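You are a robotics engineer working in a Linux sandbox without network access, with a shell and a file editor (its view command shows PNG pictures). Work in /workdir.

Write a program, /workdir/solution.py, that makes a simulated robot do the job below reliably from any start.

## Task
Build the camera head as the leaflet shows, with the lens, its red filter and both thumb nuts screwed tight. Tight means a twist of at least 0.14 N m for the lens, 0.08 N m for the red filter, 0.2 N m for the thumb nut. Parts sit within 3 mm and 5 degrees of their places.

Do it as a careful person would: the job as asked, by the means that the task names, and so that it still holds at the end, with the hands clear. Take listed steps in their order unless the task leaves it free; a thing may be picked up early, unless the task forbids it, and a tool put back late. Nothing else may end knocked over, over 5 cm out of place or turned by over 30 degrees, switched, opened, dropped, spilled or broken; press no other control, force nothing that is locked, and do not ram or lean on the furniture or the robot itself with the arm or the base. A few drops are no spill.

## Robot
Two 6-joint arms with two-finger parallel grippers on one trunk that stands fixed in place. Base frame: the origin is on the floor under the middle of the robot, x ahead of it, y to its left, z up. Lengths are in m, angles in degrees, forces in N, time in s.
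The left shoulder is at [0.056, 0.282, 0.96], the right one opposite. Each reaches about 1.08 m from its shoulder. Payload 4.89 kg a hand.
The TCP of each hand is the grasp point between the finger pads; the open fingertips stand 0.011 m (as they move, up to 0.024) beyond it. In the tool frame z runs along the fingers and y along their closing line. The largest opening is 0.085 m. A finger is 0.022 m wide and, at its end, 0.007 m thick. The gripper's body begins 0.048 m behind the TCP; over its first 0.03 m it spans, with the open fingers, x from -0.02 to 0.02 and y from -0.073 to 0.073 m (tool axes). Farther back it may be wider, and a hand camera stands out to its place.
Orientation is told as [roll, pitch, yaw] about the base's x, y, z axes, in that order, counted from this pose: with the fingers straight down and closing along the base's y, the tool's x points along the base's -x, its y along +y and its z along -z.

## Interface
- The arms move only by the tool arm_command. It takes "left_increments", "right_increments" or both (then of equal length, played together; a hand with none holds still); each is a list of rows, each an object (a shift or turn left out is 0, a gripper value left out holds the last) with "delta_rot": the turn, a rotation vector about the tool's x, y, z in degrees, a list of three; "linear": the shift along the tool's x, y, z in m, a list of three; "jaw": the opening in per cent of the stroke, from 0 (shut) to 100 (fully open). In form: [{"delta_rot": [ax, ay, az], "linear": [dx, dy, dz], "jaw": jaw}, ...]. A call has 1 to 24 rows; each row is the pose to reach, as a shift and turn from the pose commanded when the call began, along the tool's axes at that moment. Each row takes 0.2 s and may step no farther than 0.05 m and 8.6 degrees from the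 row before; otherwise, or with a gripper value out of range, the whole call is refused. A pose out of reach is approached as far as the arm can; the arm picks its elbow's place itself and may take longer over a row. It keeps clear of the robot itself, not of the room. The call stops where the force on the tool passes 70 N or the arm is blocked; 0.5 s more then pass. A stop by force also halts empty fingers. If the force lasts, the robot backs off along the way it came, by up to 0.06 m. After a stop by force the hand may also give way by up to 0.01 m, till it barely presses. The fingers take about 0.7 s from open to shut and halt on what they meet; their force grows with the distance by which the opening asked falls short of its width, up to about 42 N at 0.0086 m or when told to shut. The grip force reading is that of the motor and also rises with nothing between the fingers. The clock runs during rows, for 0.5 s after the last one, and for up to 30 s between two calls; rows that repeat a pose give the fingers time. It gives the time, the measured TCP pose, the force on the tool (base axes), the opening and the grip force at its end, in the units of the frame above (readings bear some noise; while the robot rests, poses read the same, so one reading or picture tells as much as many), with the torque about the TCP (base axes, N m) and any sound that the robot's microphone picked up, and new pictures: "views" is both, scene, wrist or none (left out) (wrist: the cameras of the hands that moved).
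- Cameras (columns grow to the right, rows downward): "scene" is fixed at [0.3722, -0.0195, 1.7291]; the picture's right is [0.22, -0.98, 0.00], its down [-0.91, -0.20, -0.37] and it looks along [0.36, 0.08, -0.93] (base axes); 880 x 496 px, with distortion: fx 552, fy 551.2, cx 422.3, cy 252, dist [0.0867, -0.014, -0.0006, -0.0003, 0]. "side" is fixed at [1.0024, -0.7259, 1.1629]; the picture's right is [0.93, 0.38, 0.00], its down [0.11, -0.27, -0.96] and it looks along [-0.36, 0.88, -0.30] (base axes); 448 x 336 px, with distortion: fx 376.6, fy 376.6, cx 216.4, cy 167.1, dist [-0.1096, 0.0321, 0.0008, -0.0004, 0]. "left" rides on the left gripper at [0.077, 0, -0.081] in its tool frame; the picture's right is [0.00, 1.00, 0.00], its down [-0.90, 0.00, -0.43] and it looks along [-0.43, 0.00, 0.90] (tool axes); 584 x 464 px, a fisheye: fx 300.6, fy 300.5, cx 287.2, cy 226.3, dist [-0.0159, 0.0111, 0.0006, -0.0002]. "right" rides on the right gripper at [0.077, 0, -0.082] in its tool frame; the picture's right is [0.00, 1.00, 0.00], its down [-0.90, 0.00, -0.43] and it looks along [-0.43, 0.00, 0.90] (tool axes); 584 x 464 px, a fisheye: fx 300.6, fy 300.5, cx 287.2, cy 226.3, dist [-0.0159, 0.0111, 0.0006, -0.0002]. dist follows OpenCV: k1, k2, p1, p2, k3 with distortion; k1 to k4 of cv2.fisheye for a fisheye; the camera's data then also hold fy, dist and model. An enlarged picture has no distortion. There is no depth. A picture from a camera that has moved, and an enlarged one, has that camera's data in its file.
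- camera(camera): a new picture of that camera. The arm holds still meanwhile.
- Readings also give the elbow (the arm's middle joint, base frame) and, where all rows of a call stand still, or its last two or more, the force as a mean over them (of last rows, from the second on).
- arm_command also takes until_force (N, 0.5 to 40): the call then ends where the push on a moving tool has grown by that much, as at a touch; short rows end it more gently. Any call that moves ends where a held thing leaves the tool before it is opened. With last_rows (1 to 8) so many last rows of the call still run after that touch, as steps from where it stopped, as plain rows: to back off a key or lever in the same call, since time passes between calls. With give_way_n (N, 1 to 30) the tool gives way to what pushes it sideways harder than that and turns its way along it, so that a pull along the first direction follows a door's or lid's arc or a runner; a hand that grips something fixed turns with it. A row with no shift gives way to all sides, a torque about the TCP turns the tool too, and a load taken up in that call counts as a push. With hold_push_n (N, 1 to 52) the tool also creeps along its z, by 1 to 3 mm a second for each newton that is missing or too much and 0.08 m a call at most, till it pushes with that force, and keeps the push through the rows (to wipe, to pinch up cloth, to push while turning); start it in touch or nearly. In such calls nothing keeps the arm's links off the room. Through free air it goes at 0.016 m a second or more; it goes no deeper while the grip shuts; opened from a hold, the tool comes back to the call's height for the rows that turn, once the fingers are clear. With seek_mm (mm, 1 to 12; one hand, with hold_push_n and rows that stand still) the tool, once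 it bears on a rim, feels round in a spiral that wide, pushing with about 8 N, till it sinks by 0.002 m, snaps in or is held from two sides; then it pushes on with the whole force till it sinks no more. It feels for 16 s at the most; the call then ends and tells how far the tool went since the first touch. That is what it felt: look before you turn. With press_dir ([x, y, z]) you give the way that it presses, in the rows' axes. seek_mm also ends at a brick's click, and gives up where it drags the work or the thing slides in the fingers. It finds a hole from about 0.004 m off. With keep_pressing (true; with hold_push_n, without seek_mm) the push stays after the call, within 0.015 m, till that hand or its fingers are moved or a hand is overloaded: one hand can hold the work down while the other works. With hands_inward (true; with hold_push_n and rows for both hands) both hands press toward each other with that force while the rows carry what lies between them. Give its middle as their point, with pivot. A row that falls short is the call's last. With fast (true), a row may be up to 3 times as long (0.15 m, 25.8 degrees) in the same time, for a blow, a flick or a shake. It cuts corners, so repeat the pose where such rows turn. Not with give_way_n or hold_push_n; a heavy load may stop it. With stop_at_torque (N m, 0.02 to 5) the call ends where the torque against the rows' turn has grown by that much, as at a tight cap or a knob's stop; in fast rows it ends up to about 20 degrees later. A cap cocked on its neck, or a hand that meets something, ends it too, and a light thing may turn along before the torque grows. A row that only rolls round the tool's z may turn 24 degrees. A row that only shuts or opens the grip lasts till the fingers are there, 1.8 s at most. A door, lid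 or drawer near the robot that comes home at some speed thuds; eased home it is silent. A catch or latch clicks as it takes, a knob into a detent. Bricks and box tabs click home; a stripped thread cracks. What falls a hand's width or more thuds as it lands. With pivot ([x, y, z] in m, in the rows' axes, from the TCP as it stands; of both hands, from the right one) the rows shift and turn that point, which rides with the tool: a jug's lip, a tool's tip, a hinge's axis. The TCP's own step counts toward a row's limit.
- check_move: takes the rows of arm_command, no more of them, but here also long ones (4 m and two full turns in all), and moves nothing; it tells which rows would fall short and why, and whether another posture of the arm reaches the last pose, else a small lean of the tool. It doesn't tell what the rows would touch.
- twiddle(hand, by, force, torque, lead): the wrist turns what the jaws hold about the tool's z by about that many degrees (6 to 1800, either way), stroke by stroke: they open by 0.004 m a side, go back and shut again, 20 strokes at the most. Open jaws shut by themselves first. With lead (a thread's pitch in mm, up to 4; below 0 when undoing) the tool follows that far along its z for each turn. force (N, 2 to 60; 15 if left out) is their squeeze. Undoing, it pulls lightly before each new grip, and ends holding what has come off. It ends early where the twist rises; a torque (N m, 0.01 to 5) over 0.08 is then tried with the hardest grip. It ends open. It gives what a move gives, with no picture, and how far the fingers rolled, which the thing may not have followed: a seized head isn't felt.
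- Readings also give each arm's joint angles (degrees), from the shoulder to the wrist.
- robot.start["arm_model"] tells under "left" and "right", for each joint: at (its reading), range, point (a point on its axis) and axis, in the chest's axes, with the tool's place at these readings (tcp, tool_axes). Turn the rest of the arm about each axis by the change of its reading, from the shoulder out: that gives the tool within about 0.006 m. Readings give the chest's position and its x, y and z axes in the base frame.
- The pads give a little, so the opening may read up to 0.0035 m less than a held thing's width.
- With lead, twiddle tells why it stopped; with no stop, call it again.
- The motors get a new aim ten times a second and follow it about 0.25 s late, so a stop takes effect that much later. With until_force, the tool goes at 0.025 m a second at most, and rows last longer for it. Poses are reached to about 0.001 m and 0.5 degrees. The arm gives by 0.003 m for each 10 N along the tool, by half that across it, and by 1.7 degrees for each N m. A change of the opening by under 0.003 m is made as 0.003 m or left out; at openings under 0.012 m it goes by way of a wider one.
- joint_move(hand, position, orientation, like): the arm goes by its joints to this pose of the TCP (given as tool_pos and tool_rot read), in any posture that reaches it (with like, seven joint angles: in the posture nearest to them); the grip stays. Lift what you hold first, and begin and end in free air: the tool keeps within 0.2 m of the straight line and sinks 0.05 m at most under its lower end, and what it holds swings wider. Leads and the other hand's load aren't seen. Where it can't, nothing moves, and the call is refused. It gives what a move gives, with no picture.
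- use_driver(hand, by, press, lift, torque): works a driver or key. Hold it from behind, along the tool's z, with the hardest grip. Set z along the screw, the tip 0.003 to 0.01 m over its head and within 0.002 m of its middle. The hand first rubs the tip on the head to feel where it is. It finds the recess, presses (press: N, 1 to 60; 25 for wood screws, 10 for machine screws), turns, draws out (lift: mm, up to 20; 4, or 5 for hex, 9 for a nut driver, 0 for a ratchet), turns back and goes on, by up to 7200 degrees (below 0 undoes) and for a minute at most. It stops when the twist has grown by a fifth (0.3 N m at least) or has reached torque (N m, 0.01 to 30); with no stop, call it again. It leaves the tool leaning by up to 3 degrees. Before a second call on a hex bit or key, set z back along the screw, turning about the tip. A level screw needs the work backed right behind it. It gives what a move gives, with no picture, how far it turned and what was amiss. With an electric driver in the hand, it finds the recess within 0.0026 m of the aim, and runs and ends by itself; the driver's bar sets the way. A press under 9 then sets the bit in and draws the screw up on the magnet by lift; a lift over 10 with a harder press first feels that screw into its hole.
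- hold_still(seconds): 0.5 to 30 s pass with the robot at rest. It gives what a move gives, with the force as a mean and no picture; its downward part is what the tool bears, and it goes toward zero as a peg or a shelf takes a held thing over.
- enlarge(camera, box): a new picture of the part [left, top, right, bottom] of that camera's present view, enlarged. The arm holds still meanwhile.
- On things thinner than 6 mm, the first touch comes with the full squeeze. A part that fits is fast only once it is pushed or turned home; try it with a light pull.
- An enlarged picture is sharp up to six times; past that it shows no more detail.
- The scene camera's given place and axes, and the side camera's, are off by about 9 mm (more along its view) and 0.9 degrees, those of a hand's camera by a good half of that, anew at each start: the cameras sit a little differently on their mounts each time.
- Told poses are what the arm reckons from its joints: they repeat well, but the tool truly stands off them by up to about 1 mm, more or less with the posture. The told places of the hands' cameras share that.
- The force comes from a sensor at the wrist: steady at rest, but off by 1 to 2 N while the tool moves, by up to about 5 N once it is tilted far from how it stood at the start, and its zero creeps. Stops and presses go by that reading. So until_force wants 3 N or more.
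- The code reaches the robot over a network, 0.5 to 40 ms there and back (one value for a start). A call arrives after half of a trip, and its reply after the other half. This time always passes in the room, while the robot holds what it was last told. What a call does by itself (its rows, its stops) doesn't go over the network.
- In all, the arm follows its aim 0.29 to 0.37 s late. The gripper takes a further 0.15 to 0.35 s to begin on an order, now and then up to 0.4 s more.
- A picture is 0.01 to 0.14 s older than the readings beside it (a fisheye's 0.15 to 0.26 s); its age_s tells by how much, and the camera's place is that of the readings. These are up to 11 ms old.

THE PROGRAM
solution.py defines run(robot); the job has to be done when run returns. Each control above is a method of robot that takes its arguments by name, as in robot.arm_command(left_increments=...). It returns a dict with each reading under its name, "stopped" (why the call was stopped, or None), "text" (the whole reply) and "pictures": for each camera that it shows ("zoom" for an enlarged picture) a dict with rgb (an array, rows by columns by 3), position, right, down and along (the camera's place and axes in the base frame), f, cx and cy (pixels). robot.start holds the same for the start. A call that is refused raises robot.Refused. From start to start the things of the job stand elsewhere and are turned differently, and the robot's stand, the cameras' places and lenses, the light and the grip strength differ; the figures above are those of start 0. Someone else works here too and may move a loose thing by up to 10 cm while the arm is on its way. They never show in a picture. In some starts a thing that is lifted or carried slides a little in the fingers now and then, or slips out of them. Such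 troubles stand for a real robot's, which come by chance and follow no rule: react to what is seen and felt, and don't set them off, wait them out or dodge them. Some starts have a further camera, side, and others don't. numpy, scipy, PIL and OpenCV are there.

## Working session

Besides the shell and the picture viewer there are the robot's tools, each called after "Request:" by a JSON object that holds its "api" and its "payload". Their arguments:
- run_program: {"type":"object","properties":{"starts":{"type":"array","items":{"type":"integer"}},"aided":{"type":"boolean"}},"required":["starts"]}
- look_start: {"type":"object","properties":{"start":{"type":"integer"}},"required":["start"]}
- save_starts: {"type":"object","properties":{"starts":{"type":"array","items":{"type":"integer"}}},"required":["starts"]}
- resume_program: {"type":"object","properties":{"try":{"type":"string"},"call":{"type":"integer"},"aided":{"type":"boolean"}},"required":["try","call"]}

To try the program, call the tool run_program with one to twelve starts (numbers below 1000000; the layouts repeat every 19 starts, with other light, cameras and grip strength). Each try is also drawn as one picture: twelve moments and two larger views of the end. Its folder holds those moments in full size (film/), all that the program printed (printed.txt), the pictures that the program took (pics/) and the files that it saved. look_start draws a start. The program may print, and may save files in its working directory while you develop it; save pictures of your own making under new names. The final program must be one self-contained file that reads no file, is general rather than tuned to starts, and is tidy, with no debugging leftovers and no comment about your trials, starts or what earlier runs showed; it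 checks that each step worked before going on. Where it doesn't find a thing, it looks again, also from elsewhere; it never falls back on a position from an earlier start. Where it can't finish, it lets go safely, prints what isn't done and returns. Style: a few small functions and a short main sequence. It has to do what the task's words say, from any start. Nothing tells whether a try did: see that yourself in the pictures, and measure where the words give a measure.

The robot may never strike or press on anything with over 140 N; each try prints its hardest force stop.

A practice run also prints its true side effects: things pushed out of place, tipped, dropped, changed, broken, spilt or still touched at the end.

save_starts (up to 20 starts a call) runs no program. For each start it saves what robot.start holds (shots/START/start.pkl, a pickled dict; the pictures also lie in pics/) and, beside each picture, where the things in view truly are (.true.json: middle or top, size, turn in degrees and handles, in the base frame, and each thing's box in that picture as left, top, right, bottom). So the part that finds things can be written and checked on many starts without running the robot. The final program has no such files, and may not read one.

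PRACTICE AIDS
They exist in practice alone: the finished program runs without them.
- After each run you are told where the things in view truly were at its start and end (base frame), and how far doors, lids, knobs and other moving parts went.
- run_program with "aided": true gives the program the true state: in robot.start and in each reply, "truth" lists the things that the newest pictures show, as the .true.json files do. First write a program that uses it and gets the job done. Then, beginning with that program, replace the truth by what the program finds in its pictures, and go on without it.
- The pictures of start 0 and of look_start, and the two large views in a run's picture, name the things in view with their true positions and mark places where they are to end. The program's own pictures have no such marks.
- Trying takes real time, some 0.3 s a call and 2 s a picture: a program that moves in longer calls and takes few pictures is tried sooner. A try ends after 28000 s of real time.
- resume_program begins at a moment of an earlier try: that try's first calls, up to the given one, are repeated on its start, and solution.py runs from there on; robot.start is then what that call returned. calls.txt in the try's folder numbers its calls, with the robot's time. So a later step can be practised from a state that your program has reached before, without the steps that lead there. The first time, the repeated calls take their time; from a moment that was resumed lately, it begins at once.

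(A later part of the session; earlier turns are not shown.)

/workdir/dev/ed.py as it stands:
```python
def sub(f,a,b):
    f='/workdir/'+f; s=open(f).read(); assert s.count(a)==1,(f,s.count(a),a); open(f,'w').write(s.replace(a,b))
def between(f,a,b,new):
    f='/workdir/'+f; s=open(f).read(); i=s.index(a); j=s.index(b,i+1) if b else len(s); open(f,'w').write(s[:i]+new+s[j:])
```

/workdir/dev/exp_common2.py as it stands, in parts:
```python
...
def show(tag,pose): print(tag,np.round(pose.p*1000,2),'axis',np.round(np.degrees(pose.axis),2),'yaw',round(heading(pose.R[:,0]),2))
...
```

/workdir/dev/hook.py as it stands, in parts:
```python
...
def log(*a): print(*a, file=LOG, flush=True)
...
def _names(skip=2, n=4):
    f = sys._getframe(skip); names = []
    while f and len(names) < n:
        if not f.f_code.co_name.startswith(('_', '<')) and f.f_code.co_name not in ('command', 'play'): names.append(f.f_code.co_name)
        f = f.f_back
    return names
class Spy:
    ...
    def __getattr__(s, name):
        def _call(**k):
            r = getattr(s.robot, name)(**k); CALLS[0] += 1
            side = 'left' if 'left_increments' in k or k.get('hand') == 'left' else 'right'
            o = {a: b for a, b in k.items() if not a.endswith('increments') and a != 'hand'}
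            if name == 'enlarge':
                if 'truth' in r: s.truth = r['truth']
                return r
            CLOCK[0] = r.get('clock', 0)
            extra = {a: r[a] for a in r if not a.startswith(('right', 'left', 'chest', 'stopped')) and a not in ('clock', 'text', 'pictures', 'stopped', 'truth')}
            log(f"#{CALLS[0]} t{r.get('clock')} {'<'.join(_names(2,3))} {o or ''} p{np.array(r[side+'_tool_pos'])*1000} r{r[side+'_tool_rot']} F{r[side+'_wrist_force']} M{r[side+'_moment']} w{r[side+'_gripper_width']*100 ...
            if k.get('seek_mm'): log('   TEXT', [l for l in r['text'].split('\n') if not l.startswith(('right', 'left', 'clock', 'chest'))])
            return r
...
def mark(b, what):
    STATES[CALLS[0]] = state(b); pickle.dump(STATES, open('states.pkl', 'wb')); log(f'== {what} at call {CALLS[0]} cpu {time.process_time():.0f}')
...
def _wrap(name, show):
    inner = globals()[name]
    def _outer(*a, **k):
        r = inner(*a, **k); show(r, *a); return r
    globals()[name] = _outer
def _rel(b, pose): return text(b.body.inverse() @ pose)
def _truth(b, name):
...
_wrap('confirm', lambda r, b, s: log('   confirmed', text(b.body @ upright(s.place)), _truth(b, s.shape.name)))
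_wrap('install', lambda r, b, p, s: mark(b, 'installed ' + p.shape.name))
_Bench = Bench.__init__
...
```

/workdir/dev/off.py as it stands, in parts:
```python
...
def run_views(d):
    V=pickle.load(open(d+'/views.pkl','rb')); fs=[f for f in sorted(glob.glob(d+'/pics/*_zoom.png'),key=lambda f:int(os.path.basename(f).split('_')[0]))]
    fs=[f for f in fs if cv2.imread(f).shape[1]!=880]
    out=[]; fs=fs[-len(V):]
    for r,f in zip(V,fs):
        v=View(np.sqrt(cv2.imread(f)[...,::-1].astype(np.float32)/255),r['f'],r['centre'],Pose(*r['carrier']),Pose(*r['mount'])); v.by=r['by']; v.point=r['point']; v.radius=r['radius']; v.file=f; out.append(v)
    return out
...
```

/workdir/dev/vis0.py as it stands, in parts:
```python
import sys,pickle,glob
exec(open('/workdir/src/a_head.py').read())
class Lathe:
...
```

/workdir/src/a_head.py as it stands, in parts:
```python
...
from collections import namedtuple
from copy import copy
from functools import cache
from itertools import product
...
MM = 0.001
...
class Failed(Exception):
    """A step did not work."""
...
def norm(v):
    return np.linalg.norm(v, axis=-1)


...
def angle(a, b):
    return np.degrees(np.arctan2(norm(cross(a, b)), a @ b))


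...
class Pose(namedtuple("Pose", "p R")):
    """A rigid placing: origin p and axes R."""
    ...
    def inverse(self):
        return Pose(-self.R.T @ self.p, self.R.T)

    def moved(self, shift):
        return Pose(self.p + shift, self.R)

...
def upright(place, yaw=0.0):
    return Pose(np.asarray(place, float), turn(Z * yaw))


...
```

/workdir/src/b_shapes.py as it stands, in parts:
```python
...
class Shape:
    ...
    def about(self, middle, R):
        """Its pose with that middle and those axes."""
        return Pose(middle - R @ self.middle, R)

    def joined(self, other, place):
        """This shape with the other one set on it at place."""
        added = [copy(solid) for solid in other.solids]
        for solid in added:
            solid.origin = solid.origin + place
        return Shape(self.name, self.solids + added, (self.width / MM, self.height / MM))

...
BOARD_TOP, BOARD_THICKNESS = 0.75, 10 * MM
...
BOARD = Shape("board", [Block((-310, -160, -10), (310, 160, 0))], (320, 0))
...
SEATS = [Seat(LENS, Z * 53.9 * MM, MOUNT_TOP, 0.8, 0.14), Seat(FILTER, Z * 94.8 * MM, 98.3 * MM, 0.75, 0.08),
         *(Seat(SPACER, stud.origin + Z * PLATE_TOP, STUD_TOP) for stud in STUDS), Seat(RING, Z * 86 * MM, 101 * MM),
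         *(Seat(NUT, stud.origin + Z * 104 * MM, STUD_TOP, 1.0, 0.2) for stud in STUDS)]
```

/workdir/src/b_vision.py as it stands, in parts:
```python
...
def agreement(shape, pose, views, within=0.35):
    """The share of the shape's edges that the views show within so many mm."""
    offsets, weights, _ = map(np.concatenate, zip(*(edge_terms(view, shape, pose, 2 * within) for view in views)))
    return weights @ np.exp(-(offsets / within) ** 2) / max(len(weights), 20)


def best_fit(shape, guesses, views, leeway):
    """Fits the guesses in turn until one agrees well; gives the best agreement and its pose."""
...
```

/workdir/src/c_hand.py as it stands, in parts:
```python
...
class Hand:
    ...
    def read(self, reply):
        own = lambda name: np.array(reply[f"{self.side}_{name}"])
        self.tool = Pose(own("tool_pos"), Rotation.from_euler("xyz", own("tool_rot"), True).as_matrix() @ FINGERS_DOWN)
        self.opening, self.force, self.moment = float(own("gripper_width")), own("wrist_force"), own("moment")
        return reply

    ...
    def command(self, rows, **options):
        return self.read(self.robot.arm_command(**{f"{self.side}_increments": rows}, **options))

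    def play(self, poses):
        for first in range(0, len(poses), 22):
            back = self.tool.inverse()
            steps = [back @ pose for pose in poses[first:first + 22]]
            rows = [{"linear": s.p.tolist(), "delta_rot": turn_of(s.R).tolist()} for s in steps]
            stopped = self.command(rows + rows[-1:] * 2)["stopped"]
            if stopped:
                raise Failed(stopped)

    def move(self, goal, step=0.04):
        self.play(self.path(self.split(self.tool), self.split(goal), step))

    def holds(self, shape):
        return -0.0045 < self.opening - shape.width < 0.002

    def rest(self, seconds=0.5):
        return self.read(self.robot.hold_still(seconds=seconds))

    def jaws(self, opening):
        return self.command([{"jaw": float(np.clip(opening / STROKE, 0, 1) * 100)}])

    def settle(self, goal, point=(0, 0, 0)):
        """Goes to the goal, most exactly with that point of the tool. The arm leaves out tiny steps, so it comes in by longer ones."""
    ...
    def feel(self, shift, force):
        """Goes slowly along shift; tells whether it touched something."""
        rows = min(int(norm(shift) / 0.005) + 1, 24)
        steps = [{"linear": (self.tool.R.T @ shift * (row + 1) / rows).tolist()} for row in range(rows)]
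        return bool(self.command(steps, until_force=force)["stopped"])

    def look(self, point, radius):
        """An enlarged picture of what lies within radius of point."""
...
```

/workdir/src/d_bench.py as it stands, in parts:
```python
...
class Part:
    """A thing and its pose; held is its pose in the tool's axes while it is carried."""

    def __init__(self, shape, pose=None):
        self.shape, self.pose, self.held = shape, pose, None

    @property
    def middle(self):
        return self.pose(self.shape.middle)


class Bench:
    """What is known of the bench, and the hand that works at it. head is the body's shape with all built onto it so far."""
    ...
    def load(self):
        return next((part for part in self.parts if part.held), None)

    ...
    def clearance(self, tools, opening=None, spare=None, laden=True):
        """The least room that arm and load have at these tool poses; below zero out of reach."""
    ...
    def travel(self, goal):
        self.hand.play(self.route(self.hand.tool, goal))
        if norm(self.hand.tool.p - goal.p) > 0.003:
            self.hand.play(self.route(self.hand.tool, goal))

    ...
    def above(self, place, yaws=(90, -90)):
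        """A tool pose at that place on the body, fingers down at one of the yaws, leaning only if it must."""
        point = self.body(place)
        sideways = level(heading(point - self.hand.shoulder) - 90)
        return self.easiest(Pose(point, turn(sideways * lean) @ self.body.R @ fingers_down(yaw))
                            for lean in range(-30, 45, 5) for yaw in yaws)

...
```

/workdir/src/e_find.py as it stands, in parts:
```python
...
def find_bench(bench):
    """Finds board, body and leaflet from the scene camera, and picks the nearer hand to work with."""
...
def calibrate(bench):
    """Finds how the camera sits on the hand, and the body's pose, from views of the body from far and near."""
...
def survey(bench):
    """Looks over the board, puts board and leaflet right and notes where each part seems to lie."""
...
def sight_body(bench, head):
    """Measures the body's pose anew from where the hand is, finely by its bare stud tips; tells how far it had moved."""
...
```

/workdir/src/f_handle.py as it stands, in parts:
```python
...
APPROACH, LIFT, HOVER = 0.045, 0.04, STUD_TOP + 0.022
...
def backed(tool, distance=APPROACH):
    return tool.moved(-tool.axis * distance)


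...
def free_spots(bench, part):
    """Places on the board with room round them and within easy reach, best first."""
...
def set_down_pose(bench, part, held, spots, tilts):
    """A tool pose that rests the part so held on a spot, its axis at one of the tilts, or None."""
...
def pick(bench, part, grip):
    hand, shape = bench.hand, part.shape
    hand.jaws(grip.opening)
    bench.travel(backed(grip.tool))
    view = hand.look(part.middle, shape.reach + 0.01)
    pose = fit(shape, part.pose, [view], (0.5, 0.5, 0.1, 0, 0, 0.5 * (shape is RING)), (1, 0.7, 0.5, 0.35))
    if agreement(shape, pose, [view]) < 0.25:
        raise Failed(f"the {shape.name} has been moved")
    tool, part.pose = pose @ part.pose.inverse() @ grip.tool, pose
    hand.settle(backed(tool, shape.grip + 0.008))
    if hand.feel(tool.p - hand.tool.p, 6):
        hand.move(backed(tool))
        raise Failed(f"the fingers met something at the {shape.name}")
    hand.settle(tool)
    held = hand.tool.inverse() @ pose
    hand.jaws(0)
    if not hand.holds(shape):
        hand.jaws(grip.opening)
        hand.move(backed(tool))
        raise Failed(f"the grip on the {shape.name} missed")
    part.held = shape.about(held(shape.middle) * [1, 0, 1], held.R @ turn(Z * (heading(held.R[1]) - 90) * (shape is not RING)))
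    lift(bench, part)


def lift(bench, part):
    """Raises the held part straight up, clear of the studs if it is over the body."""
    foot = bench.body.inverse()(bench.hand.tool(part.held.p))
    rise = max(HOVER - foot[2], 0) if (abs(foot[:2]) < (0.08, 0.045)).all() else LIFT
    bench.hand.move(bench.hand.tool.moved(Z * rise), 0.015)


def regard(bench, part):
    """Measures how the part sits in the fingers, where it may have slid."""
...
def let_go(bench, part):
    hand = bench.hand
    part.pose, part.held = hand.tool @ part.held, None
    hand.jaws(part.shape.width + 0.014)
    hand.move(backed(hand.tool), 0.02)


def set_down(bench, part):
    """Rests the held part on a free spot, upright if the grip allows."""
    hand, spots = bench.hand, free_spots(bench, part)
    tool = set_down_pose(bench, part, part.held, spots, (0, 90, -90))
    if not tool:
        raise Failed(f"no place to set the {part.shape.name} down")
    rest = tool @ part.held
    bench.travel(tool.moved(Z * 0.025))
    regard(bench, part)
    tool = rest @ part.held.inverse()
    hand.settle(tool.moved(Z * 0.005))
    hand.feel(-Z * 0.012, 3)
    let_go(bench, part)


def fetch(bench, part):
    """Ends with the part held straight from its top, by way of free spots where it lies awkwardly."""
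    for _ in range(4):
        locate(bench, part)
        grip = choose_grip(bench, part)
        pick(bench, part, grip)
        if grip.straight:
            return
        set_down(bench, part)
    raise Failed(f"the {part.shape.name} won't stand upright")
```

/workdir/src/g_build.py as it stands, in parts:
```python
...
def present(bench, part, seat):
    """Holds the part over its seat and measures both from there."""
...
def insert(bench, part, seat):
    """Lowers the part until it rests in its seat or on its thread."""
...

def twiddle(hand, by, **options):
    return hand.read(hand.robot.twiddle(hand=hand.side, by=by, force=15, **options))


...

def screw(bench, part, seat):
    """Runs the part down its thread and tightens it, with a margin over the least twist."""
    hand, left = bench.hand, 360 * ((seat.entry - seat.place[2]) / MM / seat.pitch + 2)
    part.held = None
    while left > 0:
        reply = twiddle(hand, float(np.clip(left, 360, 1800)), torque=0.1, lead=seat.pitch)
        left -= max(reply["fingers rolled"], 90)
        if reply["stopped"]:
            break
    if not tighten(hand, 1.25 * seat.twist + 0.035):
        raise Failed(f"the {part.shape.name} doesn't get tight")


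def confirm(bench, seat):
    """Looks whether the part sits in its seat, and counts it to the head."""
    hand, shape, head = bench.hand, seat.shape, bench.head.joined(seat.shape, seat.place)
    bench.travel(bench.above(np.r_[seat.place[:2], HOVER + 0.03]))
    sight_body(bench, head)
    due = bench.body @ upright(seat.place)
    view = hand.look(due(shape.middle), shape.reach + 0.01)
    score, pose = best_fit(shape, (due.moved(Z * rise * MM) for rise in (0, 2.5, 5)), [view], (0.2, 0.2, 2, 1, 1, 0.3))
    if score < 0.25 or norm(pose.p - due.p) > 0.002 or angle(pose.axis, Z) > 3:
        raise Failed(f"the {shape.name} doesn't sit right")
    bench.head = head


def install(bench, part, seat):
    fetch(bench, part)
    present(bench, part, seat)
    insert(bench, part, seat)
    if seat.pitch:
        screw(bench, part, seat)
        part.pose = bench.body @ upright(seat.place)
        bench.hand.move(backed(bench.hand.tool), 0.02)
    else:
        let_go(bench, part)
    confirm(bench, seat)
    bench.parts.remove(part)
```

```bash
cd /workdir; ls runs; cut -c1-420 runs/018*/log.txt | head -60; cat runs/018*/printed.txt | head -30
```

```text
002_start0
003_start0
004_start0
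005_start0
006_start0
007_start0
008_start19
008_start20
008_start21
008_start22
008_start23
008_start24
008_start25
008_start26
008_start27
008_start28
009_start39
009_start46
010_start12
010_start7
011_start7
012_start7
013_start7
014_start7
015_start7
016_start7
017_start0
017_start1
017_start12
017_start2
017_start3
017_start4
017_start5
017_start7
018_start7
#287 t814.9 rest<revive<run {'seconds': 0.5} p[759.9 -69.1 884.7] r[0.4, 0.3, 37.5] F[0.8, 0.3, 0.4] M[-0.04, 0.11, -0.03] w37.6 g0  
#288 view 0 tr<run
truth [([0.759, -0.069, 0.861], 0, -158.0)] [([0.72, -0.024, 0.806], 0, -49.0)]
#289 t828.4 twiddle<run {'by': 90, 'force': 15, 'torque': 0.22, 'lead': 1.0} p[759.9 -69.2 884.7] r[0.3, 0.3, 24.3] F[0.6, 0.2, -0.3] M[-0.03, 0.05, -0.02] w37.6 g0 the twist at the wrist rose to the torque asked for {'fingers rolled': 0.0, 'strokes': 2}
#290 view 1 tr<run
truth [([0.759, -0.069, 0.861], 0, -171.0)] [([0.72, -0.024, 0.806], 0, -49.0)]
#291 t841.6 twiddle<run {'by': 90, 'force': 15, 'torque': 0.26, 'lead': 1.0} p[759.9 -69.3 884.7] r[0.2, 0.3, 18.2] F[0.5, 0.8, 0.2] M[-0.11, 0.05, -0.01] w36.5 g0 the twist at the wrist rose to the torque asked for {'fingers rolled': 0.0, 'strokes': 2}
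#292 view 2 tr<run
truth [([0.759, -0.069, 0.861], 0, -174.0)] [([0.72, -0.024, 0.806], 0, -49.0)]
#293 t851.0 twiddle<run {'by': 90, 'force': 15, 'torque': 0.3, 'lead': 1.0} p[759.5 -69.2 884.3] r[0.0, 0.3, -71.6] F[0.4, 0.7, 0.4] M[-0.1, 0.03, -0.04] w37.6 g0  {'fingers rolled': 90.0, 'strokes': 2}
#294 view 3 tr<run
truth [([0.759, -0.069, 0.861], 0, -175.0)] [([0.72, -0.024, 0.806], 0, -49.0)]
#295 t852.3 jaws<run  p[759.5 -69.2 884.4] r[0.0, 0.3, -71.6] F[0.4, 1.3, 0.4] M[-0.19, 0.0, -0.04] w24.3 g17  
#296 t853.3 rest<run {'seconds': 0.5} p[759.5 -69.2 884.4] r[0.0, 0.3, -71.6] F[-0.1, 0.8, 0.8] M[-0.13, -0.03, 0.0] w24.3 g17  
#297 t854.2 jaws<run  p[759.5 -69.2 884.4] r[0.0, 0.3, -71.6] F[0.3, 0.9, 0.2] M[-0.13, -0.01, 0.0] w24.3 g17  
#298 t855.2 rest<run {'seconds': 0.5} p[759.5 -69.2 884.4] r[0.0, 0.3, -71.5] F[0.0, 1.0, 0.5] M[-0.14, -0.01, 0.02] w24.3 g17  
#299 t856.1 jaws<run  p[759.5 -69.2 884.4] r[0.0, 0.3, -71.5] F[0.3, 0.8, 0.1] M[-0.12, 0.0, 0.02] w24.3 g17  
#300 t857.1 rest<run {'seconds': 0.5} p[759.5 -69.2 884.4] r[0.0, 0.3, -71.5] F[-0.1, 0.8, 0.6] M[-0.13, 0.0, 0.02] w24.3 g18  
#301 t858.7 jaws<run  p[759.5 -69.2 884.4] r[0.0, 0.3, -71.8] F[1.2, 1.0, 0.2] M[-0.11, 0.09, 0.06] w24.3 g27  
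#302 t859.7 rest<run {'seconds': 0.5} p[759.5 -69.2 884.4] r[0.0, 0.3, -71.9] F[0.0, 0.7, 0.1] M[-0.09, -0.03, 0.06] w24.3 g26  
#303 t860.6 jaws<run  p[759.5 -69.2 884.4] r[0.0, 0.3, -71.9] F[0.2, 0.9, 0.7] M[-0.13, 0.01, 0.05] w24.3 g26  
#304 t861.6 rest<run {'seconds': 0.5} p[759.5 -69.2 884.4] r[0.0, 0.3, -71.9] F[0.5, 1.0, 0.0] M[-0.15, 0.03, 0.03] w24.3 g27  
#305 t862.5 jaws<run  p[759.5 -69.2 884.4] r[0.0, 0.3, -71.9] F[-0.1, 0.7, 0.3] M[-0.11, -0.04, 0.03] w24.3 g27  
#306 t863.5 rest<run {'seconds': 0.5} p[759.5 -69.2 884.4] r[0.0, 0.3, -71.9] F[0.5, 1.4, 0.2] M[-0.19, -0.03, 0.03] w24.3 g26  
#307 t864.8 jaws<run  p[759.5 -69.2 884.4] r[0.0, 0.3, -71.9] F[0.2, 1.4, 0.2] M[-0.2, 0.0, -0.04] w40.5 g0  
#308 t866.6 move<run  p[759.8 -69.1 929.6] r[0.0, 0.3, -71.9] F[0.7, 0.8, -0.1] M[-0.09, 0.08, -0.04] w40.5 g0  
#309 t868.1 jaws<run  p[759.8 -69.1 929.5] r[0.0, 0.3, -71.9] F[1.0, 0.9, -0.2] M[-0.1, 0.13, -0.03] w85.1 g0  
#310 t873.6 move<run  p[728.2 -32.6 908.2] r[0.2, 0.0, 90.0] F[0.8, 0.9, 0.7] M[-0.11, 0.1, -0.03] w85.1 g0  
#311 t875.9 move<run  p[719.7 -23.4 903. ] r[0.3, 0.0, 131.3] F[0.5, 0.9, 0.7] M[-0.11, 0.07, -0.04] w85.1 g0  
#312 t877.6 move<settle<run  p[719.7 -23.5 872.6] r[-0.2, 0.3, 131.8] F[0.5, 0.5, 0.8] M[-0.05, 0.06, -0.02] w85.1 g0  
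#313 t879.3 settle<run  p[719.7 -23.5 873.1] r[0.0, -0.3, 131.1] F[0.4, 1.1, -0.3] M[-0.16, 0.03, -0.02] w85.1 g0  
#314 t881.0 settle<run  p[719.6 -23.8 873. ] r[0.2, 0.0, 131.4] F[0.8, 0.7, 0.2] M[-0.09, 0.1, -0.01] w85.1 g0  
#315 t882.5 settle<run  p[719.5 -23.9 873. ] r[0.2, 0.0, 131.4] F[0.6, 1.2, 0.5] M[-0.15, 0.08, -0.02] w85.1 g0  
#316 t884.0 settle<run  p[720.  -23.8 872.6] r[0.2, 0.0, 131.4] F[0.5, 0.6, 0.6] M[-0.08, 0.06, -0.02] w85.1 g0  
#317 t885.4 settle<run  p[719.6 -22.6 872.7] r[0.2, 0.0, 131.4] F[0.9, 0.9, 0.1] M[-0.14, 0.13, -0.02] w85.1 g0  
#318 t887.1 move<run  p[719.5 -23.6 852.7] r[-0.2, 0.3, 131.4] F[1.0, 1.0, 0.4] M[-0.13, 0.13, -0.02] w85.1 g0  
#319 t889.1 jaws<run  p[719.4 -23.8 852.9] r[0.0, -0.1, 131.4] F[0.5, 1.3, 0.8] M[-0.23, 0.07, -0.01] w78.1 g27  
#320 t890.1 rest<run {'seconds': 0.5} p[719.4 -23.8 852.9] r[0.0, -0.1, 131.4] F[0.7, 1.2, 0.9] M[-0.22, 0.1, -0.01] w78.1 g26  
#321 t891.2 jaws<run  p[719.4 -23.8 852.9] r[0.0, -0.1, 131.4] F[0.9, 0.9, 0.4] M[-0.11, 0.12, -0.01] w85.1 g0  
#322 t893.1 move<run  p[719.5 -23.7 903.1] r[0.0, -0.1, 131.4] F[0.5, 1.2, 0.3] M[-0.18, 0.06, -0.04] w85.1 g0  
#323 t894.8 jaws<run  p[719.5 -23.7 903.1] r[0.0, -0.1, 131.4] F[0.8, 0.6, -0.1] M[-0.09, 0.11, -0.04] w0.0 g19  
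#324 t895.8 rest<run {'seconds': 0.5} p[719.5 -23.7 903.1] r[0.0, -0.1, 131.4] F[0.6, 0.7, 0.3] M[-0.1, 0.07, -0.03] w0.0 g19  
#325 t898.3 rest<run {'seconds': 2} p[719.5 -23.7 903.1] r[0.0, -0.1, 131.4] F[0.3, 0.8, 0.3] M[-0.11, 0.04, -0.04] w0.0 g20  
```

```bash
cd /workdir; for r in runs/01[0-7]*; do echo == $r; grep -h "twiddle" $r/log.txt | cut -c1-520; done
```

```text
== runs/010_start12
== runs/010_start7
#98 t233.4 twiddle<screw<install {'by': 1800.0, 'force': 15, 'torque': 0.1, 'lead': 0.8} p[720.7 -22.7 853.1] r[0.3, 0.4, -128.6] F[0.0, 0.7, -0.1] M[-0.08, -0.01, 0.0] w53.6  {'fingers rolled': 1070.0, 'strokes': 7}
#99 t272.7 twiddle<screw<install {'by': 1540.0000000000005, 'force': 15, 'torque': 0.1, 'lead': 0.8} p[720.7 -23.  853.2] r[-0.7, 0.0, -62.9] F[0.6, 0.9, 0.1] M[-0.12, 0.09, 0.0] w53.6 the twist at the wrist rose to the torque asked for {'fingers rolled': 303.0, 'strokes': 4}
#139 t416.9 twiddle<screw<install {'by': 1800.0, 'force': 15, 'torque': 0.1, 'lead': 0.5} p[720.4 -23.7 874.5] r[-0.6, -0.1, -69.2] F[0.5, 1.1, 0.0] M[-0.14, 0.06, -0.01] w52.1 the twist at the wrist rose to the torque asked for {'fingers rolled': 1013.0, 'strokes': 8}
== runs/011_start7
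== runs/012_start7
== runs/013_start7
== runs/014_start7
== runs/015_start7
#284 t714.5 twiddle<screw<install {'by': 1800.0, 'force': 15, 'torque': 0.1, 'lead': 1.0} p[759.8 -68.8 886.2] r[-0.7, -0.2, -138.1] F[0.6, 0.2, 0.0] M[0.0, 0.07, -0.02] w37.6  {'fingers rolled': 1080.0, 'strokes': 7}
#285 t779.2 twiddle<screw<install {'by': 1800.0, 'force': 15, 'torque': 0.1, 'lead': 1.0} p[759.3 -69.4 884.3] r[-0.6, 0.2, -137.8] F[0.9, 0.5, 0.0] M[-0.04, 0.13, -0.01] w37.6  {'fingers rolled': 900.0, 'strokes': 6}
#286 t813.8 twiddle<screw<install {'by': 1800.0, 'force': 15, 'torque': 0.1, 'lead': 1.0} p[759.8 -69.  884.4] r[0.4, 0.3, 37.5] F[0.6, 0.7, 0.4] M[-0.09, 0.08, -0.02] w37.6 the twist at the wrist rose to the torque asked for {'fingers rolled': 181.0, 'strokes': 4}
== runs/016_start7
== runs/017_start0
== runs/017_start1
== runs/017_start12
== runs/017_start2
== runs/017_start3
== runs/017_start4
== runs/017_start5
== runs/017_start7grep: runs/017_start0/log.txt: No such file or directory
grep: runs/017_start1/log.txt: No such file or directory
grep: runs/017_start12/log.txt: No such file or directory
grep: runs/017_start2/log.txt: No such file or directory
grep: runs/017_start3/log.txt: No such file or directory
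grep: runs/017_start4/log.txt: No such file or directory
grep: runs/017_start5/log.txt: No such file or directory
grep: runs/017_start7/log.txt: No such file or directory
```

```bash
cd /workdir; tail -25 runs/010_start12/log.txt | cut -c1-420; cat runs/010_start12/printed.txt | tail; ls runs/010_start12
```

```text
#45 t81.8 travel<views<measure  p[536.1   7.  893.2] r[-0.4, -9.8, 30.1] F[0.5, -0.2, 0.1] M[0.04, 0.1, 0.05] w85.1  {"right joints allow a turn about the tool's z of": [170.0, -170.0]}
#46 view 26 views<measure<locate
#47 t85.5 travel<views<measure  p[532.8 -18.2 894.6] r[0.2, -10.1, -45.0] F[0.0, -0.5, 0.2] M[0.06, 0.03, 0.04] w85.1  {"right joints allow a turn about the tool's z of": [90.0, -250.0]}
#48 view 27 views<measure<locate
      agree lens 0.28
      agree lens 0.69
   measure lens True [521.77  -5.06 768.08] tilt 90.7 [([0.522, -0.005, 0.768], 90, -16.0)]
   grip False open 49 lean 41 [-27.19   0.    36.83] axis [ 43.89  -0.   -36.83] yaw -90.00
#49 t88.9 jaws<pick<fetch  p[532.8 -18.2 894.6] r[0.2, -10.1, -45.0] F[0.0, -0.8, -0.1] M[0.09, 0.03, 0.03] w49.2  {"right joints allow a turn about the tool's z of": [90.0, -250.0]}
#50 t92.0 travel<pick<fetch  p[471.4   8.8 812.9] r[0.7, -40.5, -16.1] F[0.7, -1.7, 1.0] M[0.18, 0.17, 0.16] w49.2  {"right joints allow a turn about the tool's z of": [120.0, -230.0]}
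#51 view 28 pick<fetch<install
      agree lens 0.78
#52 t93.8 move<settle<pick  p[484.3   5.7 798. ] r[0.7, -40.5, -16.1] F[0.1, -1.4, 1.0] M[0.12, 0.12, 0.15] w49.2  {"right joints allow a turn about the tool's z of": [120.0, -230.0]}
#53 t95.5 move<settle<pick  p[484.4   5.5 799. ] r[0.1, -40.7, -15.7] F[0.4, -1.5, 1.0] M[0.14, 0.16, 0.16] w49.2  {"right joints allow a turn about the tool's z of": [120.0, -230.0]}
#54 t97.2 move<settle<pick  p[483.3   6.1 798.1] r[0.1, -40.7, -15.7] F[0.2, -1.5, 1.2] M[0.15, 0.15, 0.16] w49.2  {"right joints allow a turn about the tool's z of": [120.0, -230.0]}
#55 t99.0 move<settle<pick  p[484.4   5.6 798. ] r[0.7, -40.5, -16.1] F[0.2, -1.9, 0.7] M[0.17, 0.12, 0.17] w49.2  {"right joints allow a turn about the tool's z of": [120.0, -230.0]}
#56 t100.9 feel<pick<fetch {'until_force': 6} p[500.7   1.7 778.8] r[0.7, -40.5, -16.1] F[-0.1, -2.0, 1.3] M[0.18, 0.14, 0.21] w49.2  {"right joints allow a turn about the tool's z of": [120.0, -220.0]}
#57 t102.6 move<settle<pick  p[499.7   1.2 778.9] r[0.7, -40.5, -16.1] F[0.5, -1.5, 0.9] M[0.13, 0.16, 0.15] w49.2  {"right joints allow a turn about the tool's z of": [120.0, -220.0]}
#58 t104.3 move<settle<pick  p[500.9   1.3 778.8] r[0.1, -40.7, -15.7] F[0.3, -2.2, 1.4] M[0.23, 0.19, 0.23] w49.2  {"right joints allow a turn about the tool's z of": [120.0, -220.0]}
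#59 t106.0 move<settle<pick  p[499.8   1.1 778.8] r[0.1, -40.7, -15.7] F[0.5, -1.8, 1.1] M[0.17, 0.19, 0.19] w49.2  {"right joints allow a turn about the tool's z of": [120.0, -220.0]}
#60 t107.7 move<settle<pick  p[500.7   1.6 779.1] r[1.0, -40.9, -16.3] F[0.1, -1.8, 1.0] M[0.16, 0.14, 0.18] w49.2  {"right joints allow a turn about the tool's z of": [120.0, -220.0]}
#61 t109.9 jaws<pick<fetch  p[500.7   1.7 779.1] r[1.0, -40.9, -16.3] F[0.0, -1.7, 1.3] M[0.16, 0.15, 0.18] w35.2  {"right joints allow a turn about the tool's z of": [120.0, -220.0]}
#62 t111.4 move<lift<pick  p[500.5   1.7 818.3] r[1.1, -40.9, -16.3] F[0.4, -1.4, 0.9] M[0.12, 0.15, 0.14] w24.8 stopped in row 6 (right hand): the held thing left the tool; the commanded pose is now the measured one {"right joints allow a turn about the tool's z of": [120.0, -220.0], 'stopped in row 6 (right hand)': 'the held thing left the tool; the commanded pose is now the measured one'}
FAILED stopped in row 6 (right hand): the held thing left the tool; the commanded pose is now the measured one
== failed at call 62 cpu 22
FAILED stopped in row 6 (right hand): the held thing left the tool; the commanded pose is now the measured one
calls.txt
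film
film.png
log.txt
pics
printed.txt
solution.py
start.pkl
states.pkl
views.pkl
```

```bash
cd /workdir; cat dev/off.py; ls runs/008_start19 runs/009_start39; cat dev/t10.py
```

```text
import sys,pickle,glob,time,json,os
for f in sorted(os.path.basename(f)[:-3] for f in glob.glob('/workdir/src/*.py')): exec(compile(open(f'/workdir/src/{f}.py').read(),f,'exec'))
np.set_printoptions(suppress=True,linewidth=200,precision=2)
def loadv(f,mount=None):
    p=pickle.load(open(f+'.pkl','rb')); p['rgb']=cv2.imread(f+'.png')[...,::-1].copy()
    R=Rotation.from_matrix(np.c_[p['right'],p['down'],p['along']]).as_matrix()
    return View.of(p,Pose(p['tool_p'],R@CAMERA_MOUNT.R.T),mount or CAMERA_MOUNT)
def draw(v,shape,pose,size=440,crop=None,color=(0,0,255)):
    im=(v.image[...,::-1]*255).astype(np.uint8).copy(); _,uv,_=v.outline(shape,pose,shape.width/25)
    if crop:
        c=v.pixels(pose(shape.middle)); h=shape.reach*crop*v.scale(pose(shape.middle)); sc=size/2/h
        M=np.c_[np.eye(2)*sc,size/2-c*sc]
    else: M=np.c_[np.eye(2)*size/max(im.shape[:2]),[0,0]]
    im=cv2.warpAffine(im,M,(size,size),flags=cv2.INTER_CUBIC)
    for q in uv@M[:,:2].T+M[:,2]: cv2.circle(im,tuple(q.round().astype(int)),0,color,-1)
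    return im
def sheet(ims,cols,f='/workdir/dev/v.png'):
    ims=ims+[ims[0]*0]*(-len(ims)%cols); cv2.imwrite(f,np.vstack([np.hstack(ims[i:i+cols]) for i in range(0,len(ims),cols)]))

def scene_view(n):
    K=np.array([[n['f'],0,n['cx']],[0,n.get('fy',n['f']),n['cy']],[0,0,1]]); K2=K.copy(); K2[1,1]=n['f']
    p=dict(n); p['rgb']=cv2.undistort(n['rgb'],K,np.array(n['dist']),None,K2) if 'dist' in n else n['rgb']
    return View.of(p,camera_pose(p))
TRUTH=pickle.load(open('/workdir/dev/truth.pkl','rb'))
def true(s,name): return [t for t in TRUTH[s%19] if t['name']==name]
SH={'lens':LENS,'red filter':FILTER,'spacer':SPACER,'ring light':RING,'thumb nut':NUT}
def true_pose(t,board):
    shape=SH[t['name']]; c=np.array(t['centre']); tilt=t['tilt']
    if shape is LENS: d=level(t['yaw']+180)
    else:
        q=board.inverse()(c); d=board.R@(X*np.sign(q[0]) if abs(q[0])-.31>abs(q[1])-.16 else Y*np.sign(q[1]))
    a=Z*np.cos(np.radians(tilt))+d*np.sin(np.radians(tilt))
    return shape.about(c,turn(swing(Z,a))@turn(Z*t['yaw']))
class FakeRobot:
    def __init__(s,n): s.start=pickle.load(open(f'/workdir/shots/{n%19}/start.pkl','rb'))
def true_bench(s):
    b=Bench(FakeRobot(s)); t=true(s,'camera kit board')[0]; b.board=upright(t['centre'][:2]+[0.75],t['yaw']); b.body=b.board@upright((0,.045,0))
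    tl=true(s,'leaflet'); L={0:(-20,330,0),3:(0,310,0),6:(0,360,0),7:(0,330,0),16:(0,330,0)}
    P=upright(tl[0]['centre'][:2]+[0.74],tl[0]['yaw']) if tl else b.board@upright((L[s%19][0]*MM,L[s%19][1]*MM,-.01))
    b.leaflet=P@Pose(-Y*0.0965,turn(-X*30))
    b.parts=[Part(SH[t['name']],true_pose(t,b.board)) for t in TRUTH[s%19] if t['name'] in SH]
    b.hand,b.idle=sorted((b.hand,b.idle),key=lambda hand:norm(hand.shoulder-b.body.p)+0.1*hand.sign)
    b.hand.tool=b.hand.home
    def play(poses): b.rows+=len(poses)+4.5; b.hand.tool=poses[-1] if poses else b.hand.tool
    b.rows=0; b.hand.play=play; b.hand.look=lambda p,r:None
    return b
np.set_printoptions(suppress=True,linewidth=200,precision=2)
def run_views(d):
    V=pickle.load(open(d+'/views.pkl','rb')); fs=[f for f in sorted(glob.glob(d+'/pics/*_zoom.png'),key=lambda f:int(os.path.basename(f).split('_')[0]))]
    fs=[f for f in fs if cv2.imread(f).shape[1]!=880]
    out=[]; fs=fs[-len(V):]
    for r,f in zip(V,fs):
        v=View(np.sqrt(cv2.imread(f)[...,::-1].astype(np.float32)/255),r['f'],r['centre'],Pose(*r['carrier']),Pose(*r['mount'])); v.by=r['by']; v.point=r['point']; v.radius=r['radius']; v.file=f; out.append(v)
    return out
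def text(pose): return f"{pose.p*1000} axis {np.degrees(pose.axis)} yaw {heading(pose.R[:,0]):.2f}"
runs/008_start19:
calls.txt
film
film.png
pics
printed.txt
solution.py
survey.pkl

runs/009_start39:
calls.txt
film
film.png
pics
printed.txt
solution.py
state.pkl
state0.pkl
views.pkl
exec(open('/workdir/dev/off.py').read())
SS={LENS:[(0,53.7)],FILTER:[(0,94.5)],SPACER:[(60,8),(-60,8)],RING:[(0,82)],NUT:[(60,100),(-60,100)]}
for s in map(int,sys.argv[1:]) if sys.argv[1:] else range(19):
    b=true_bench(s); t0=time.time(); out=[]; h=b.hand
    for (_,stud),y in zip(MARKS,((0,20,-20),(180,160,200))): t=b.above(stud+Z*.04,y); b.travel(t); out.append('%d/%d'%(angle(t.axis,-Z),h.posture(t).roll))
    for shape in (LENS,FILTER,SPACER,RING,NUT):
        for part,(x,z) in zip([p for p in b.parts if p.shape is shape],SS[shape]):
            o=shape.name.split()[-1][:4]+'(%d)'%angle(part.pose.axis,Z)
            if shape is SPACER and part.pose.axis[2]<0: pass
            try:
              for k in range(4):
                for t in b.stations(part.middle,.2,2,20): b.travel(t)
                g=choose_grip(b,part); h.opening=g.opening; b.travel(backed(g.tool)); held=g.tool.inverse()@part.pose
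                o+=' [lean%d t%d r%d g%d a%d]'%(angle(g.tool.axis,-Z),angle(held.axis,-Z),h.posture(g.tool).roll,(g.opening-shape.width)*1000+.5,round(held(Z*(shape.height-shape.grip/2))[0]*1000)) if not(g.straight and angle(g.tool.axis,-Z)<1 and g.opening>min(.084,shape.width+.013)) else ''
                part.held=held; h.tool=g.tool.moved(Z*LIFT); h.opening=shape.width
                if g.straight: break
                t=set_down_pose(b,part,held,free_spots(b,part),(0,90,-90)); b.travel(t.moved(Z*.025)); part.pose=t@held; part.held=None; h.tool=backed(t); h.opening=min(.085,shape.width+.014)
                o+='>(%d,%d)r%d'%(*(b.board.inverse()(part.pose.p)[:2]*100),h.posture(t).roll)
              seat=b.body@upright((x*MM,0,z*MM))
              tools=[seat@upright((0,0,0),yaw)@part.held.inverse() for yaw in range(0,360,180 if shape is RING else 15)]
              ok=[t for t in tools if b.clearance([t,t.moved(Z*(max(.113-z*MM,0)+.025))],min(.085,shape.width+.01),laden=False)>.002]
              S=[q for q in SEATS if q.shape is shape and abs(q.place[0]-x*MM)<.001][0]; t=in_line(b,part,S,HOVER,(90,-90)); b.travel(t); t=in_line(b,part,S,S.place[2],(0,180) if shape is RING else (90,-90)); o+=' r%d'%h.posture(t).roll; ok=[t]
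              t=min(ok,key=lambda t:abs(h.posture(t).roll)); b.travel(t.moved(Z*(max(.113-z*MM,0)+.025))); part.pose=t@part.held; part.held=None; h.tool=backed(t); h.opening=min(.085,shape.width+.014)
              b.travel(b.above(np.array([x*MM,0,HOVER+.03])))
            except (Failed,ValueError,AttributeError) as e: o+=' FAIL '+str(e); part.held=None
            out.append(o)
    print(s,'%.0fs cpu %.0f'%(b.rows*.2,time.time()-t0),' | '.join(out),flush=True)
```

```bash
cd /workdir; cat > /tmp/e1.py <<'EOF'
exec(open('/workdir/dev/ed.py').read())
sub('src/a_head.py','from copy import copy\n','from contextlib import suppress\nfrom copy import copy\n')
sub('src/c_hand.py','''        return self.read(self.robot.arm_command(**{f"{self.side}_increments": rows}, **options))
''','''        """Plays the rows; gives the reason if they were stopped."""
        stopped = self.read(self.robot.arm_command(**{f"{self.side}_increments": rows}, **options))["stopped"]
        if stopped and "left the tool" in stopped:
            raise Failed("it slipped out of the fingers")
        return stopped
''')
sub('src/c_hand.py','self.command(rows + rows[-1:] * 2)["stopped"]','self.command(rows + rows[-1:] * 2)')
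sub('src/c_hand.py','bool(self.command(steps, until_force=force)["stopped"])','bool(self.command(steps, until_force=force))')
sub('src/c_hand.py','''        self.opening, self.force, self.moment = float(own("gripper_width")), own("wrist_force"), own("moment")
''','''        self.opening = float(own("gripper_width"))
''')
sub('src/c_hand.py','''    def rest(self, seconds=0.5):
        return self.read(self.robot.hold_still(seconds=seconds))

    def jaws(self, opening):
        return self.command(''','''    def rest(self):
        self.read(self.robot.hold_still(seconds=1))

    def twiddle(self, by, lead, torque):
        """Turns what is between the fingers; gives how far they rolled and whether the twist rose to torque."""
        reply = self.read(self.robot.twiddle(hand=self.side, by=float(by), force=15, lead=lead, torque=torque))
        return abs(reply["fingers rolled"]), "twist" in (reply["stopped"] or "")

    def jaws(self, opening):
        self.command(''')
sub('src/d_bench.py','''    """A thing and its pose; held is its pose in the tool's axes while it is carried."""

    def __init__(self, shape, pose=None):
        self.shape, self.pose, self.held = shape, pose, None
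''','''    """A thing and its pose; held is its pose in the tool's axes while it is carried, pitch that of a thread it is on."""

    def __init__(self, shape, pose=None):
        self.shape, self.pose, self.held, self.pitch = shape, pose, None, 0
''')
between('src/f_handle.py','def set_down(bench, part):','def fetch(','''def lower(bench, part, depth):
    """Lowers the held part until it rests, by depth at the most, and lets go."""
    bench.hand.feel(-Z * depth, 4)
    let_go(bench, part)


def set_down(bench, part):
    """Rests the held part on a free spot, upright if the grip allows."""
    spots = free_spots(bench, part)
    for _ in range(3):
        tool = set_down_pose(bench, part, part.held, spots, (0, 90, -90))
        if not tool:
            break
        rest = tool @ part.held
        bench.travel(tool.moved(Z * 0.025))
        with suppress(Failed):
            regard(bench, part)
        tool = rest @ part.held.inverse()
        if bench.clearance([tool], laden=False) > 0:
            bench.hand.settle(tool.moved(Z * 0.012))
            return lower(bench, part, 0.022)
    raise Failed(f"no place to set the {part.shape.name} down")


''')
sub('src/f_handle.py','''    part.held = shape.about(held(shape.middle) * [1, 0, 1]''','''    if part.pitch:
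        unscrew(hand, part)
    part.held = shape.about(held(shape.middle) * [1, 0, 1]''')
sub('src/f_handle.py','''def lift(bench, part):''','''def unscrew(hand, part):
    for _ in range(4):
        hand.twiddle(-1800, -part.pitch, 0.4)
        if hand.holds(part.shape):
            part.pitch = 0
            return
    raise Failed(f"the {part.shape.name} won't come off its thread")


def lift(bench, part):''')
between('src/g_build.py','def twiddle(','def install(','''def screw(bench, part, seat):
    """Runs the part down its thread, then tightens it with as much margin over the least twist as the grip bears."""
    hand, turned, most = bench.hand, 0, 360 * ((seat.entry - seat.place[2]) / MM / seat.pitch + 2)
    part.pose, part.held, part.pitch = hand.tool @ part.held, None, seat.pitch
    while turned < most:
        rolled, snug = hand.twiddle(np.clip(most - turned, 360, 1800), seat.pitch, 0.1)
        turned += max(rolled, 180)
        if snug and turned < 540:
            raise Failed(f"the {part.shape.name} has jammed on its thread")
        if snug and any(hand.twiddle(22, seat.pitch, seat.twist + margin)[1] for margin in (0.06, 0.04, 0.02)):
            part.pose = bench.body @ upright(seat.place)
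            return hand.move(backed(hand.tool), 0.02)
    raise Failed(f"the {part.shape.name} doesn't get tight")


def confirm(bench, seat):
    """Looks whether the part sits in its seat, from several sides if need be, and counts it to the head."""
    shape, head = seat.shape, bench.head.joined(seat.shape, seat.place)
    for yaw in (90, 45, 135):
        with suppress(Failed):
            bench.travel(bench.above(np.r_[seat.place[:2], HOVER + 0.03], (yaw, yaw - 180)))
            sight_body(bench, head)
            due = bench.body @ upright(seat.place)
            view = bench.hand.look(due(shape.middle), shape.reach + 0.01)
            score, pose = best_fit(shape, (due.moved(Z * rise * MM) for rise in (0, 2.5, 5)), [view], (0.2, 0.2, 2, 1, 1, 0.3))
            if score > 0.25 and norm(pose.p - due.p) < 0.002 and angle(pose.axis, Z) < 3:
                bench.head = head
                return
    raise Failed(f"the {shape.name} doesn't sit right")


''')
between('src/g_build.py','def install(',None,'''def install(bench, seat):
    part = next(part for part in bench.parts if part.shape is seat.shape)
    fetch(bench, part)
    present(bench, part, seat)
    insert(bench, part, seat)
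    if seat.pitch:
        screw(bench, part, seat)
    else:
        let_go(bench, part)
    confirm(bench, seat)
    bench.parts.remove(part)
''')
open('/workdir/src/h_main.py','w').write('''

# ---------------------------------------------------------------- the job

def get_bearings(bench):
    find_bench(bench)
    calibrate(bench)
    survey(bench)


def recover(bench):
    """Frees the hand after a failed step. A part still held is set down; one that was lost is expected below the hand."""
    hand, part = bench.hand, bench.load
    hand.rest()
    if part and hand.holds(part.shape):
        lift(bench, part)
        return set_down(bench, part)
    if part:
        below = hand.tool(part.held(part.shape.middle))
        part.pose, part.held = upright([*below[:2], bench.board.p[2]]), None
    hand.jaws(hand.opening + 0.006)
    hand.move(hand.tool.moved(Z * max(BOARD_TOP + HOVER + 0.03 - hand.tool.p[2], 0.01)), 0.02)


def persist(bench, step, *details):
    """Does a step, starting it over where it fails; tells whether it was done."""
    for attempt in range(6):
        try:
            if attempt:
                recover(bench)
            step(bench, *details)
            return True
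        except (Failed, bench.robot.Refused) as trouble:
            print(f"{step.__name__}: {trouble}")
    return False


def withdraw(bench):
    """Leaves the hand empty and clear of the work."""
    if bench.load:
        lower(bench, bench.load, bench.hand.tool.p[2] - BOARD_TOP)
    bench.travel(bench.hand.home)


def run(robot):
    bench, to_do = Bench(robot), list(SEATS)
    if persist(bench, get_bearings):
        while to_do and persist(bench, install, to_do[0]):
            to_do.pop(0)
        persist(bench, withdraw)
    print("Not fitted: " + ", ".join(seat.shape.name for seat in to_do) if to_do else "The camera head is built.")
''')
sub('dev/hook.py',"_wrap('install', lambda r, b, p, s: mark(b, 'installed ' + p.shape.name))","""_wrap('install', lambda r, b, s: (mark(b, 'installed ' + s.shape.name), print('done', s.shape.name, CLOCK[0])))
_recover = recover
def recover(b):
    if b.body: mark(b, 'FAILED, recovering')
    _recover(b)
_failed = Failed.__init__
def _finit(self, *a): log('   !! Failed', a, _names(2, 3)); _failed(self, *a)
Failed.__init__ = _finit""")
sub('dev/hook.py',"not a.startswith(('right', 'left', 'chest', 'stopped'))","not a.startswith(('right', 'left', 'chest', 'stopped'))")
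sub('dev/hook.py',"def _outer(*a, **k):\n        r = inner(*a, **k); show(r, *a); return r\n","def _outer(*a, **k):\n        r = inner(*a, **k); show(r, *a); return r\n    _outer.__name__ = name\n")
EOF
python3 /tmp/e1.py; bash dev/mk.sh dev/hook.py
cat > dev/t12.py <<'EOF'
exec(open('/workdir/dev/off.py').read())
for d in sys.argv[1:]:
    V=[v for v in run_views(d) if 'survey' in v.by]
    S=pickle.load(open(d+'/states.pkl','rb')); st=S[min(S)]
    board=Pose(*st['board'])
    print(d,len(V),[ (w,round(agreement(BOARD,board,V,w),2),[round(agreement(BOARD,board.moved(board.R@np.array(s)*MM),V,w),2) for s in ((15,0,0),(0,15,0),(30,30,0),(-40,0,0),(0,-30,0))]) for w in (1.5,3)])
EOF
python3 dev/t12.py runs/010_start7 runs/010_start12
```

```text
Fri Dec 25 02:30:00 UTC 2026
runs/010_start7 8 [(1.5, np.float64(0.69), [np.float64(0.41), np.float64(0.24), np.float64(0.02), np.float64(0.45), np.float64(0.25)]), (3, np.float64(0.85), [np.float64(0.5), np.float64(0.31), np.float64(0.03), np.float64(0.55), np.float64(0.32)])]
runs/010_start12 8 [(1.5, np.float64(0.72), [np.float64(0.46), np.float64(0.3), np.float64(0.04), np.float64(0.49), np.float64(0.25)]), (3, np.float64(0.87), [np.float64(0.56), np.float64(0.37), np.float64(0.06), np.float64(0.59), np.float64(0.31)])]
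```

```bash
cd /workdir; python3 -c "
import pickle
s=pickle.load(open('shots/0/start.pkl','rb'))
m=s['arm_model']['right']; print(m['at'], m['range'])
print(s['text'][:1500] if 'text' in s else '')
"; grep -n "twiddle" -B2 -A2 runs/010_start7/log.txt | cut -c1-200 | head -30
```

```text
[10.74, 14.06, 0.0, 83.0, 97.04, 90.03, 10.73] [[-170.0, 170.0], [-95.0, 112.0], [0.0, 0.0], [2.0, 164.0], [-66.0, 273.0], [-170.0, 170.0], [-175.0, 175.0]]
clock: 0.0
left_tool_pos: [0.6022, 0.2716, 1.0964]
left_tool_rot: [0.1, 0.0, 0.0]
left_wrist_force: [0.0, 0.0, 0.0]
left_moment: [0.0, 0.0, 0.0]
left_gripper_width: 0.0851
left_gripper_force: 0.0
left_joint angles: [1.6, 7.6, 0.0, 88.7, 96.3, 90.1, 1.5]
left_elbow: [0.1162, 0.411, 1.3809]
right_tool_pos: [0.617, -0.1782, 1.0822]
right_tool_rot: [0.0, 0.0, 0.0]
right_wrist_force: [0.0, 0.0, 0.0]
right_moment: [0.0, 0.0, 0.0]
right_gripper_width: 0.0851
right_gripper_force: 0.1
right_joint angles: [10.7, 14.1, 0.0, 83.0, 97.0, 90.0, 10.7]
right_elbow: [0.16, -0.394, 1.372]
chest position: [-0.0, 0.0, 0.9599]
chest axes: [[1.0, 0.0, 0.0], [0.0, 1.0, 0.0], [0.0, 0.0, 1.0]]
139-   inserted [ 0.4   0.26 56.82] axis [-0.15 -0.15 57.3 ] yaw 89.96
140-== inserted at call 97 cpu 23
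141:#98 t233.4 twiddle<screw<install {'by': 1800.0, 'force': 15, 'torque': 0.1, 'lead': 0.8} p[720.7 -22.7 853.1] r[0.3, 0.4, -128.6] F[0.0, 0.7, -0.1] M[-0.08, -0.01, 0.0] w53.6  {'fingers rolled': 1
142-   TEXT ['chest position: [-0.0, -0.0001, 0.96]', 'chest axes: [[1.0, 0.0, 0.0], [0.0, 1.0, 0.0], [0.0, 0.0, 1.0]]', 'fingers rolled: 1070.0', 'strokes: 7']
143:#99 t272.7 twiddle<screw<install {'by': 1540.0000000000005, 'force': 15, 'torque': 0.1, 'lead': 0.8} p[720.7 -23.  853.2] r[-0.7, 0.0, -62.9] F[0.6, 0.9, 0.1] M[-0.12, 0.09, 0.0] w53.6 the twist a
144-   TEXT ['chest position: [-0.0, -0.0001, 0.96]', 'chest axes: [[1.0, 0.0, 0.0], [0.0, 1.0, 0.0], [0.0, 0.0, 1.0]]', 'fingers rolled: 303.0', 'strokes: 4', 'stopped: the twist at the wrist rose to
145-#100 t274.7 jaws<tighten<screw  p[720.8 -23.  853.3] r[-0.6, 0.0, -62.9] F[0.3, 1.1, 0.0] M[-0.15, 0.05, 0.0] w35.2  {"right joints allow a turn about the tool's z of": [90.0, -260.0]}
--
206-   inserted [ 0.06 -0.33 96.9 ] axis [ 0.13  0.24 57.3 ] yaw 90.20
207-== inserted at call 138 cpu 30
208:#139 t416.9 twiddle<screw<install {'by': 1800.0, 'force': 15, 'torque': 0.1, 'lead': 0.5} p[720.4 -23.7 874.5] r[-0.6, -0.1, -69.2] F[0.5, 1.1, 0.0] M[-0.14, 0.06, -0.01] w52.1 the twist at the wr
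209-   TEXT ['chest position: [-0.0, -0.0001, 0.96]', 'chest axes: [[1.0, 0.0, 0.0], [0.0, 1.0, 0.0], [0.0, 0.0, 1.0]]', 'fingers rolled: 1013.0', 'strokes: 8', 'stopped: the twist at the wrist rose t
210-#140 t418.9 jaws<tighten<screw  p[720.4 -23.7 874.6] r[-0.6, -0.1, -69.2] F[0.5, 0.9, 0.3] M[-0.11, 0.07, -0.02] w35.5  {"right joints allow a turn about the tool's z of": [80.0, -260.0]}
```

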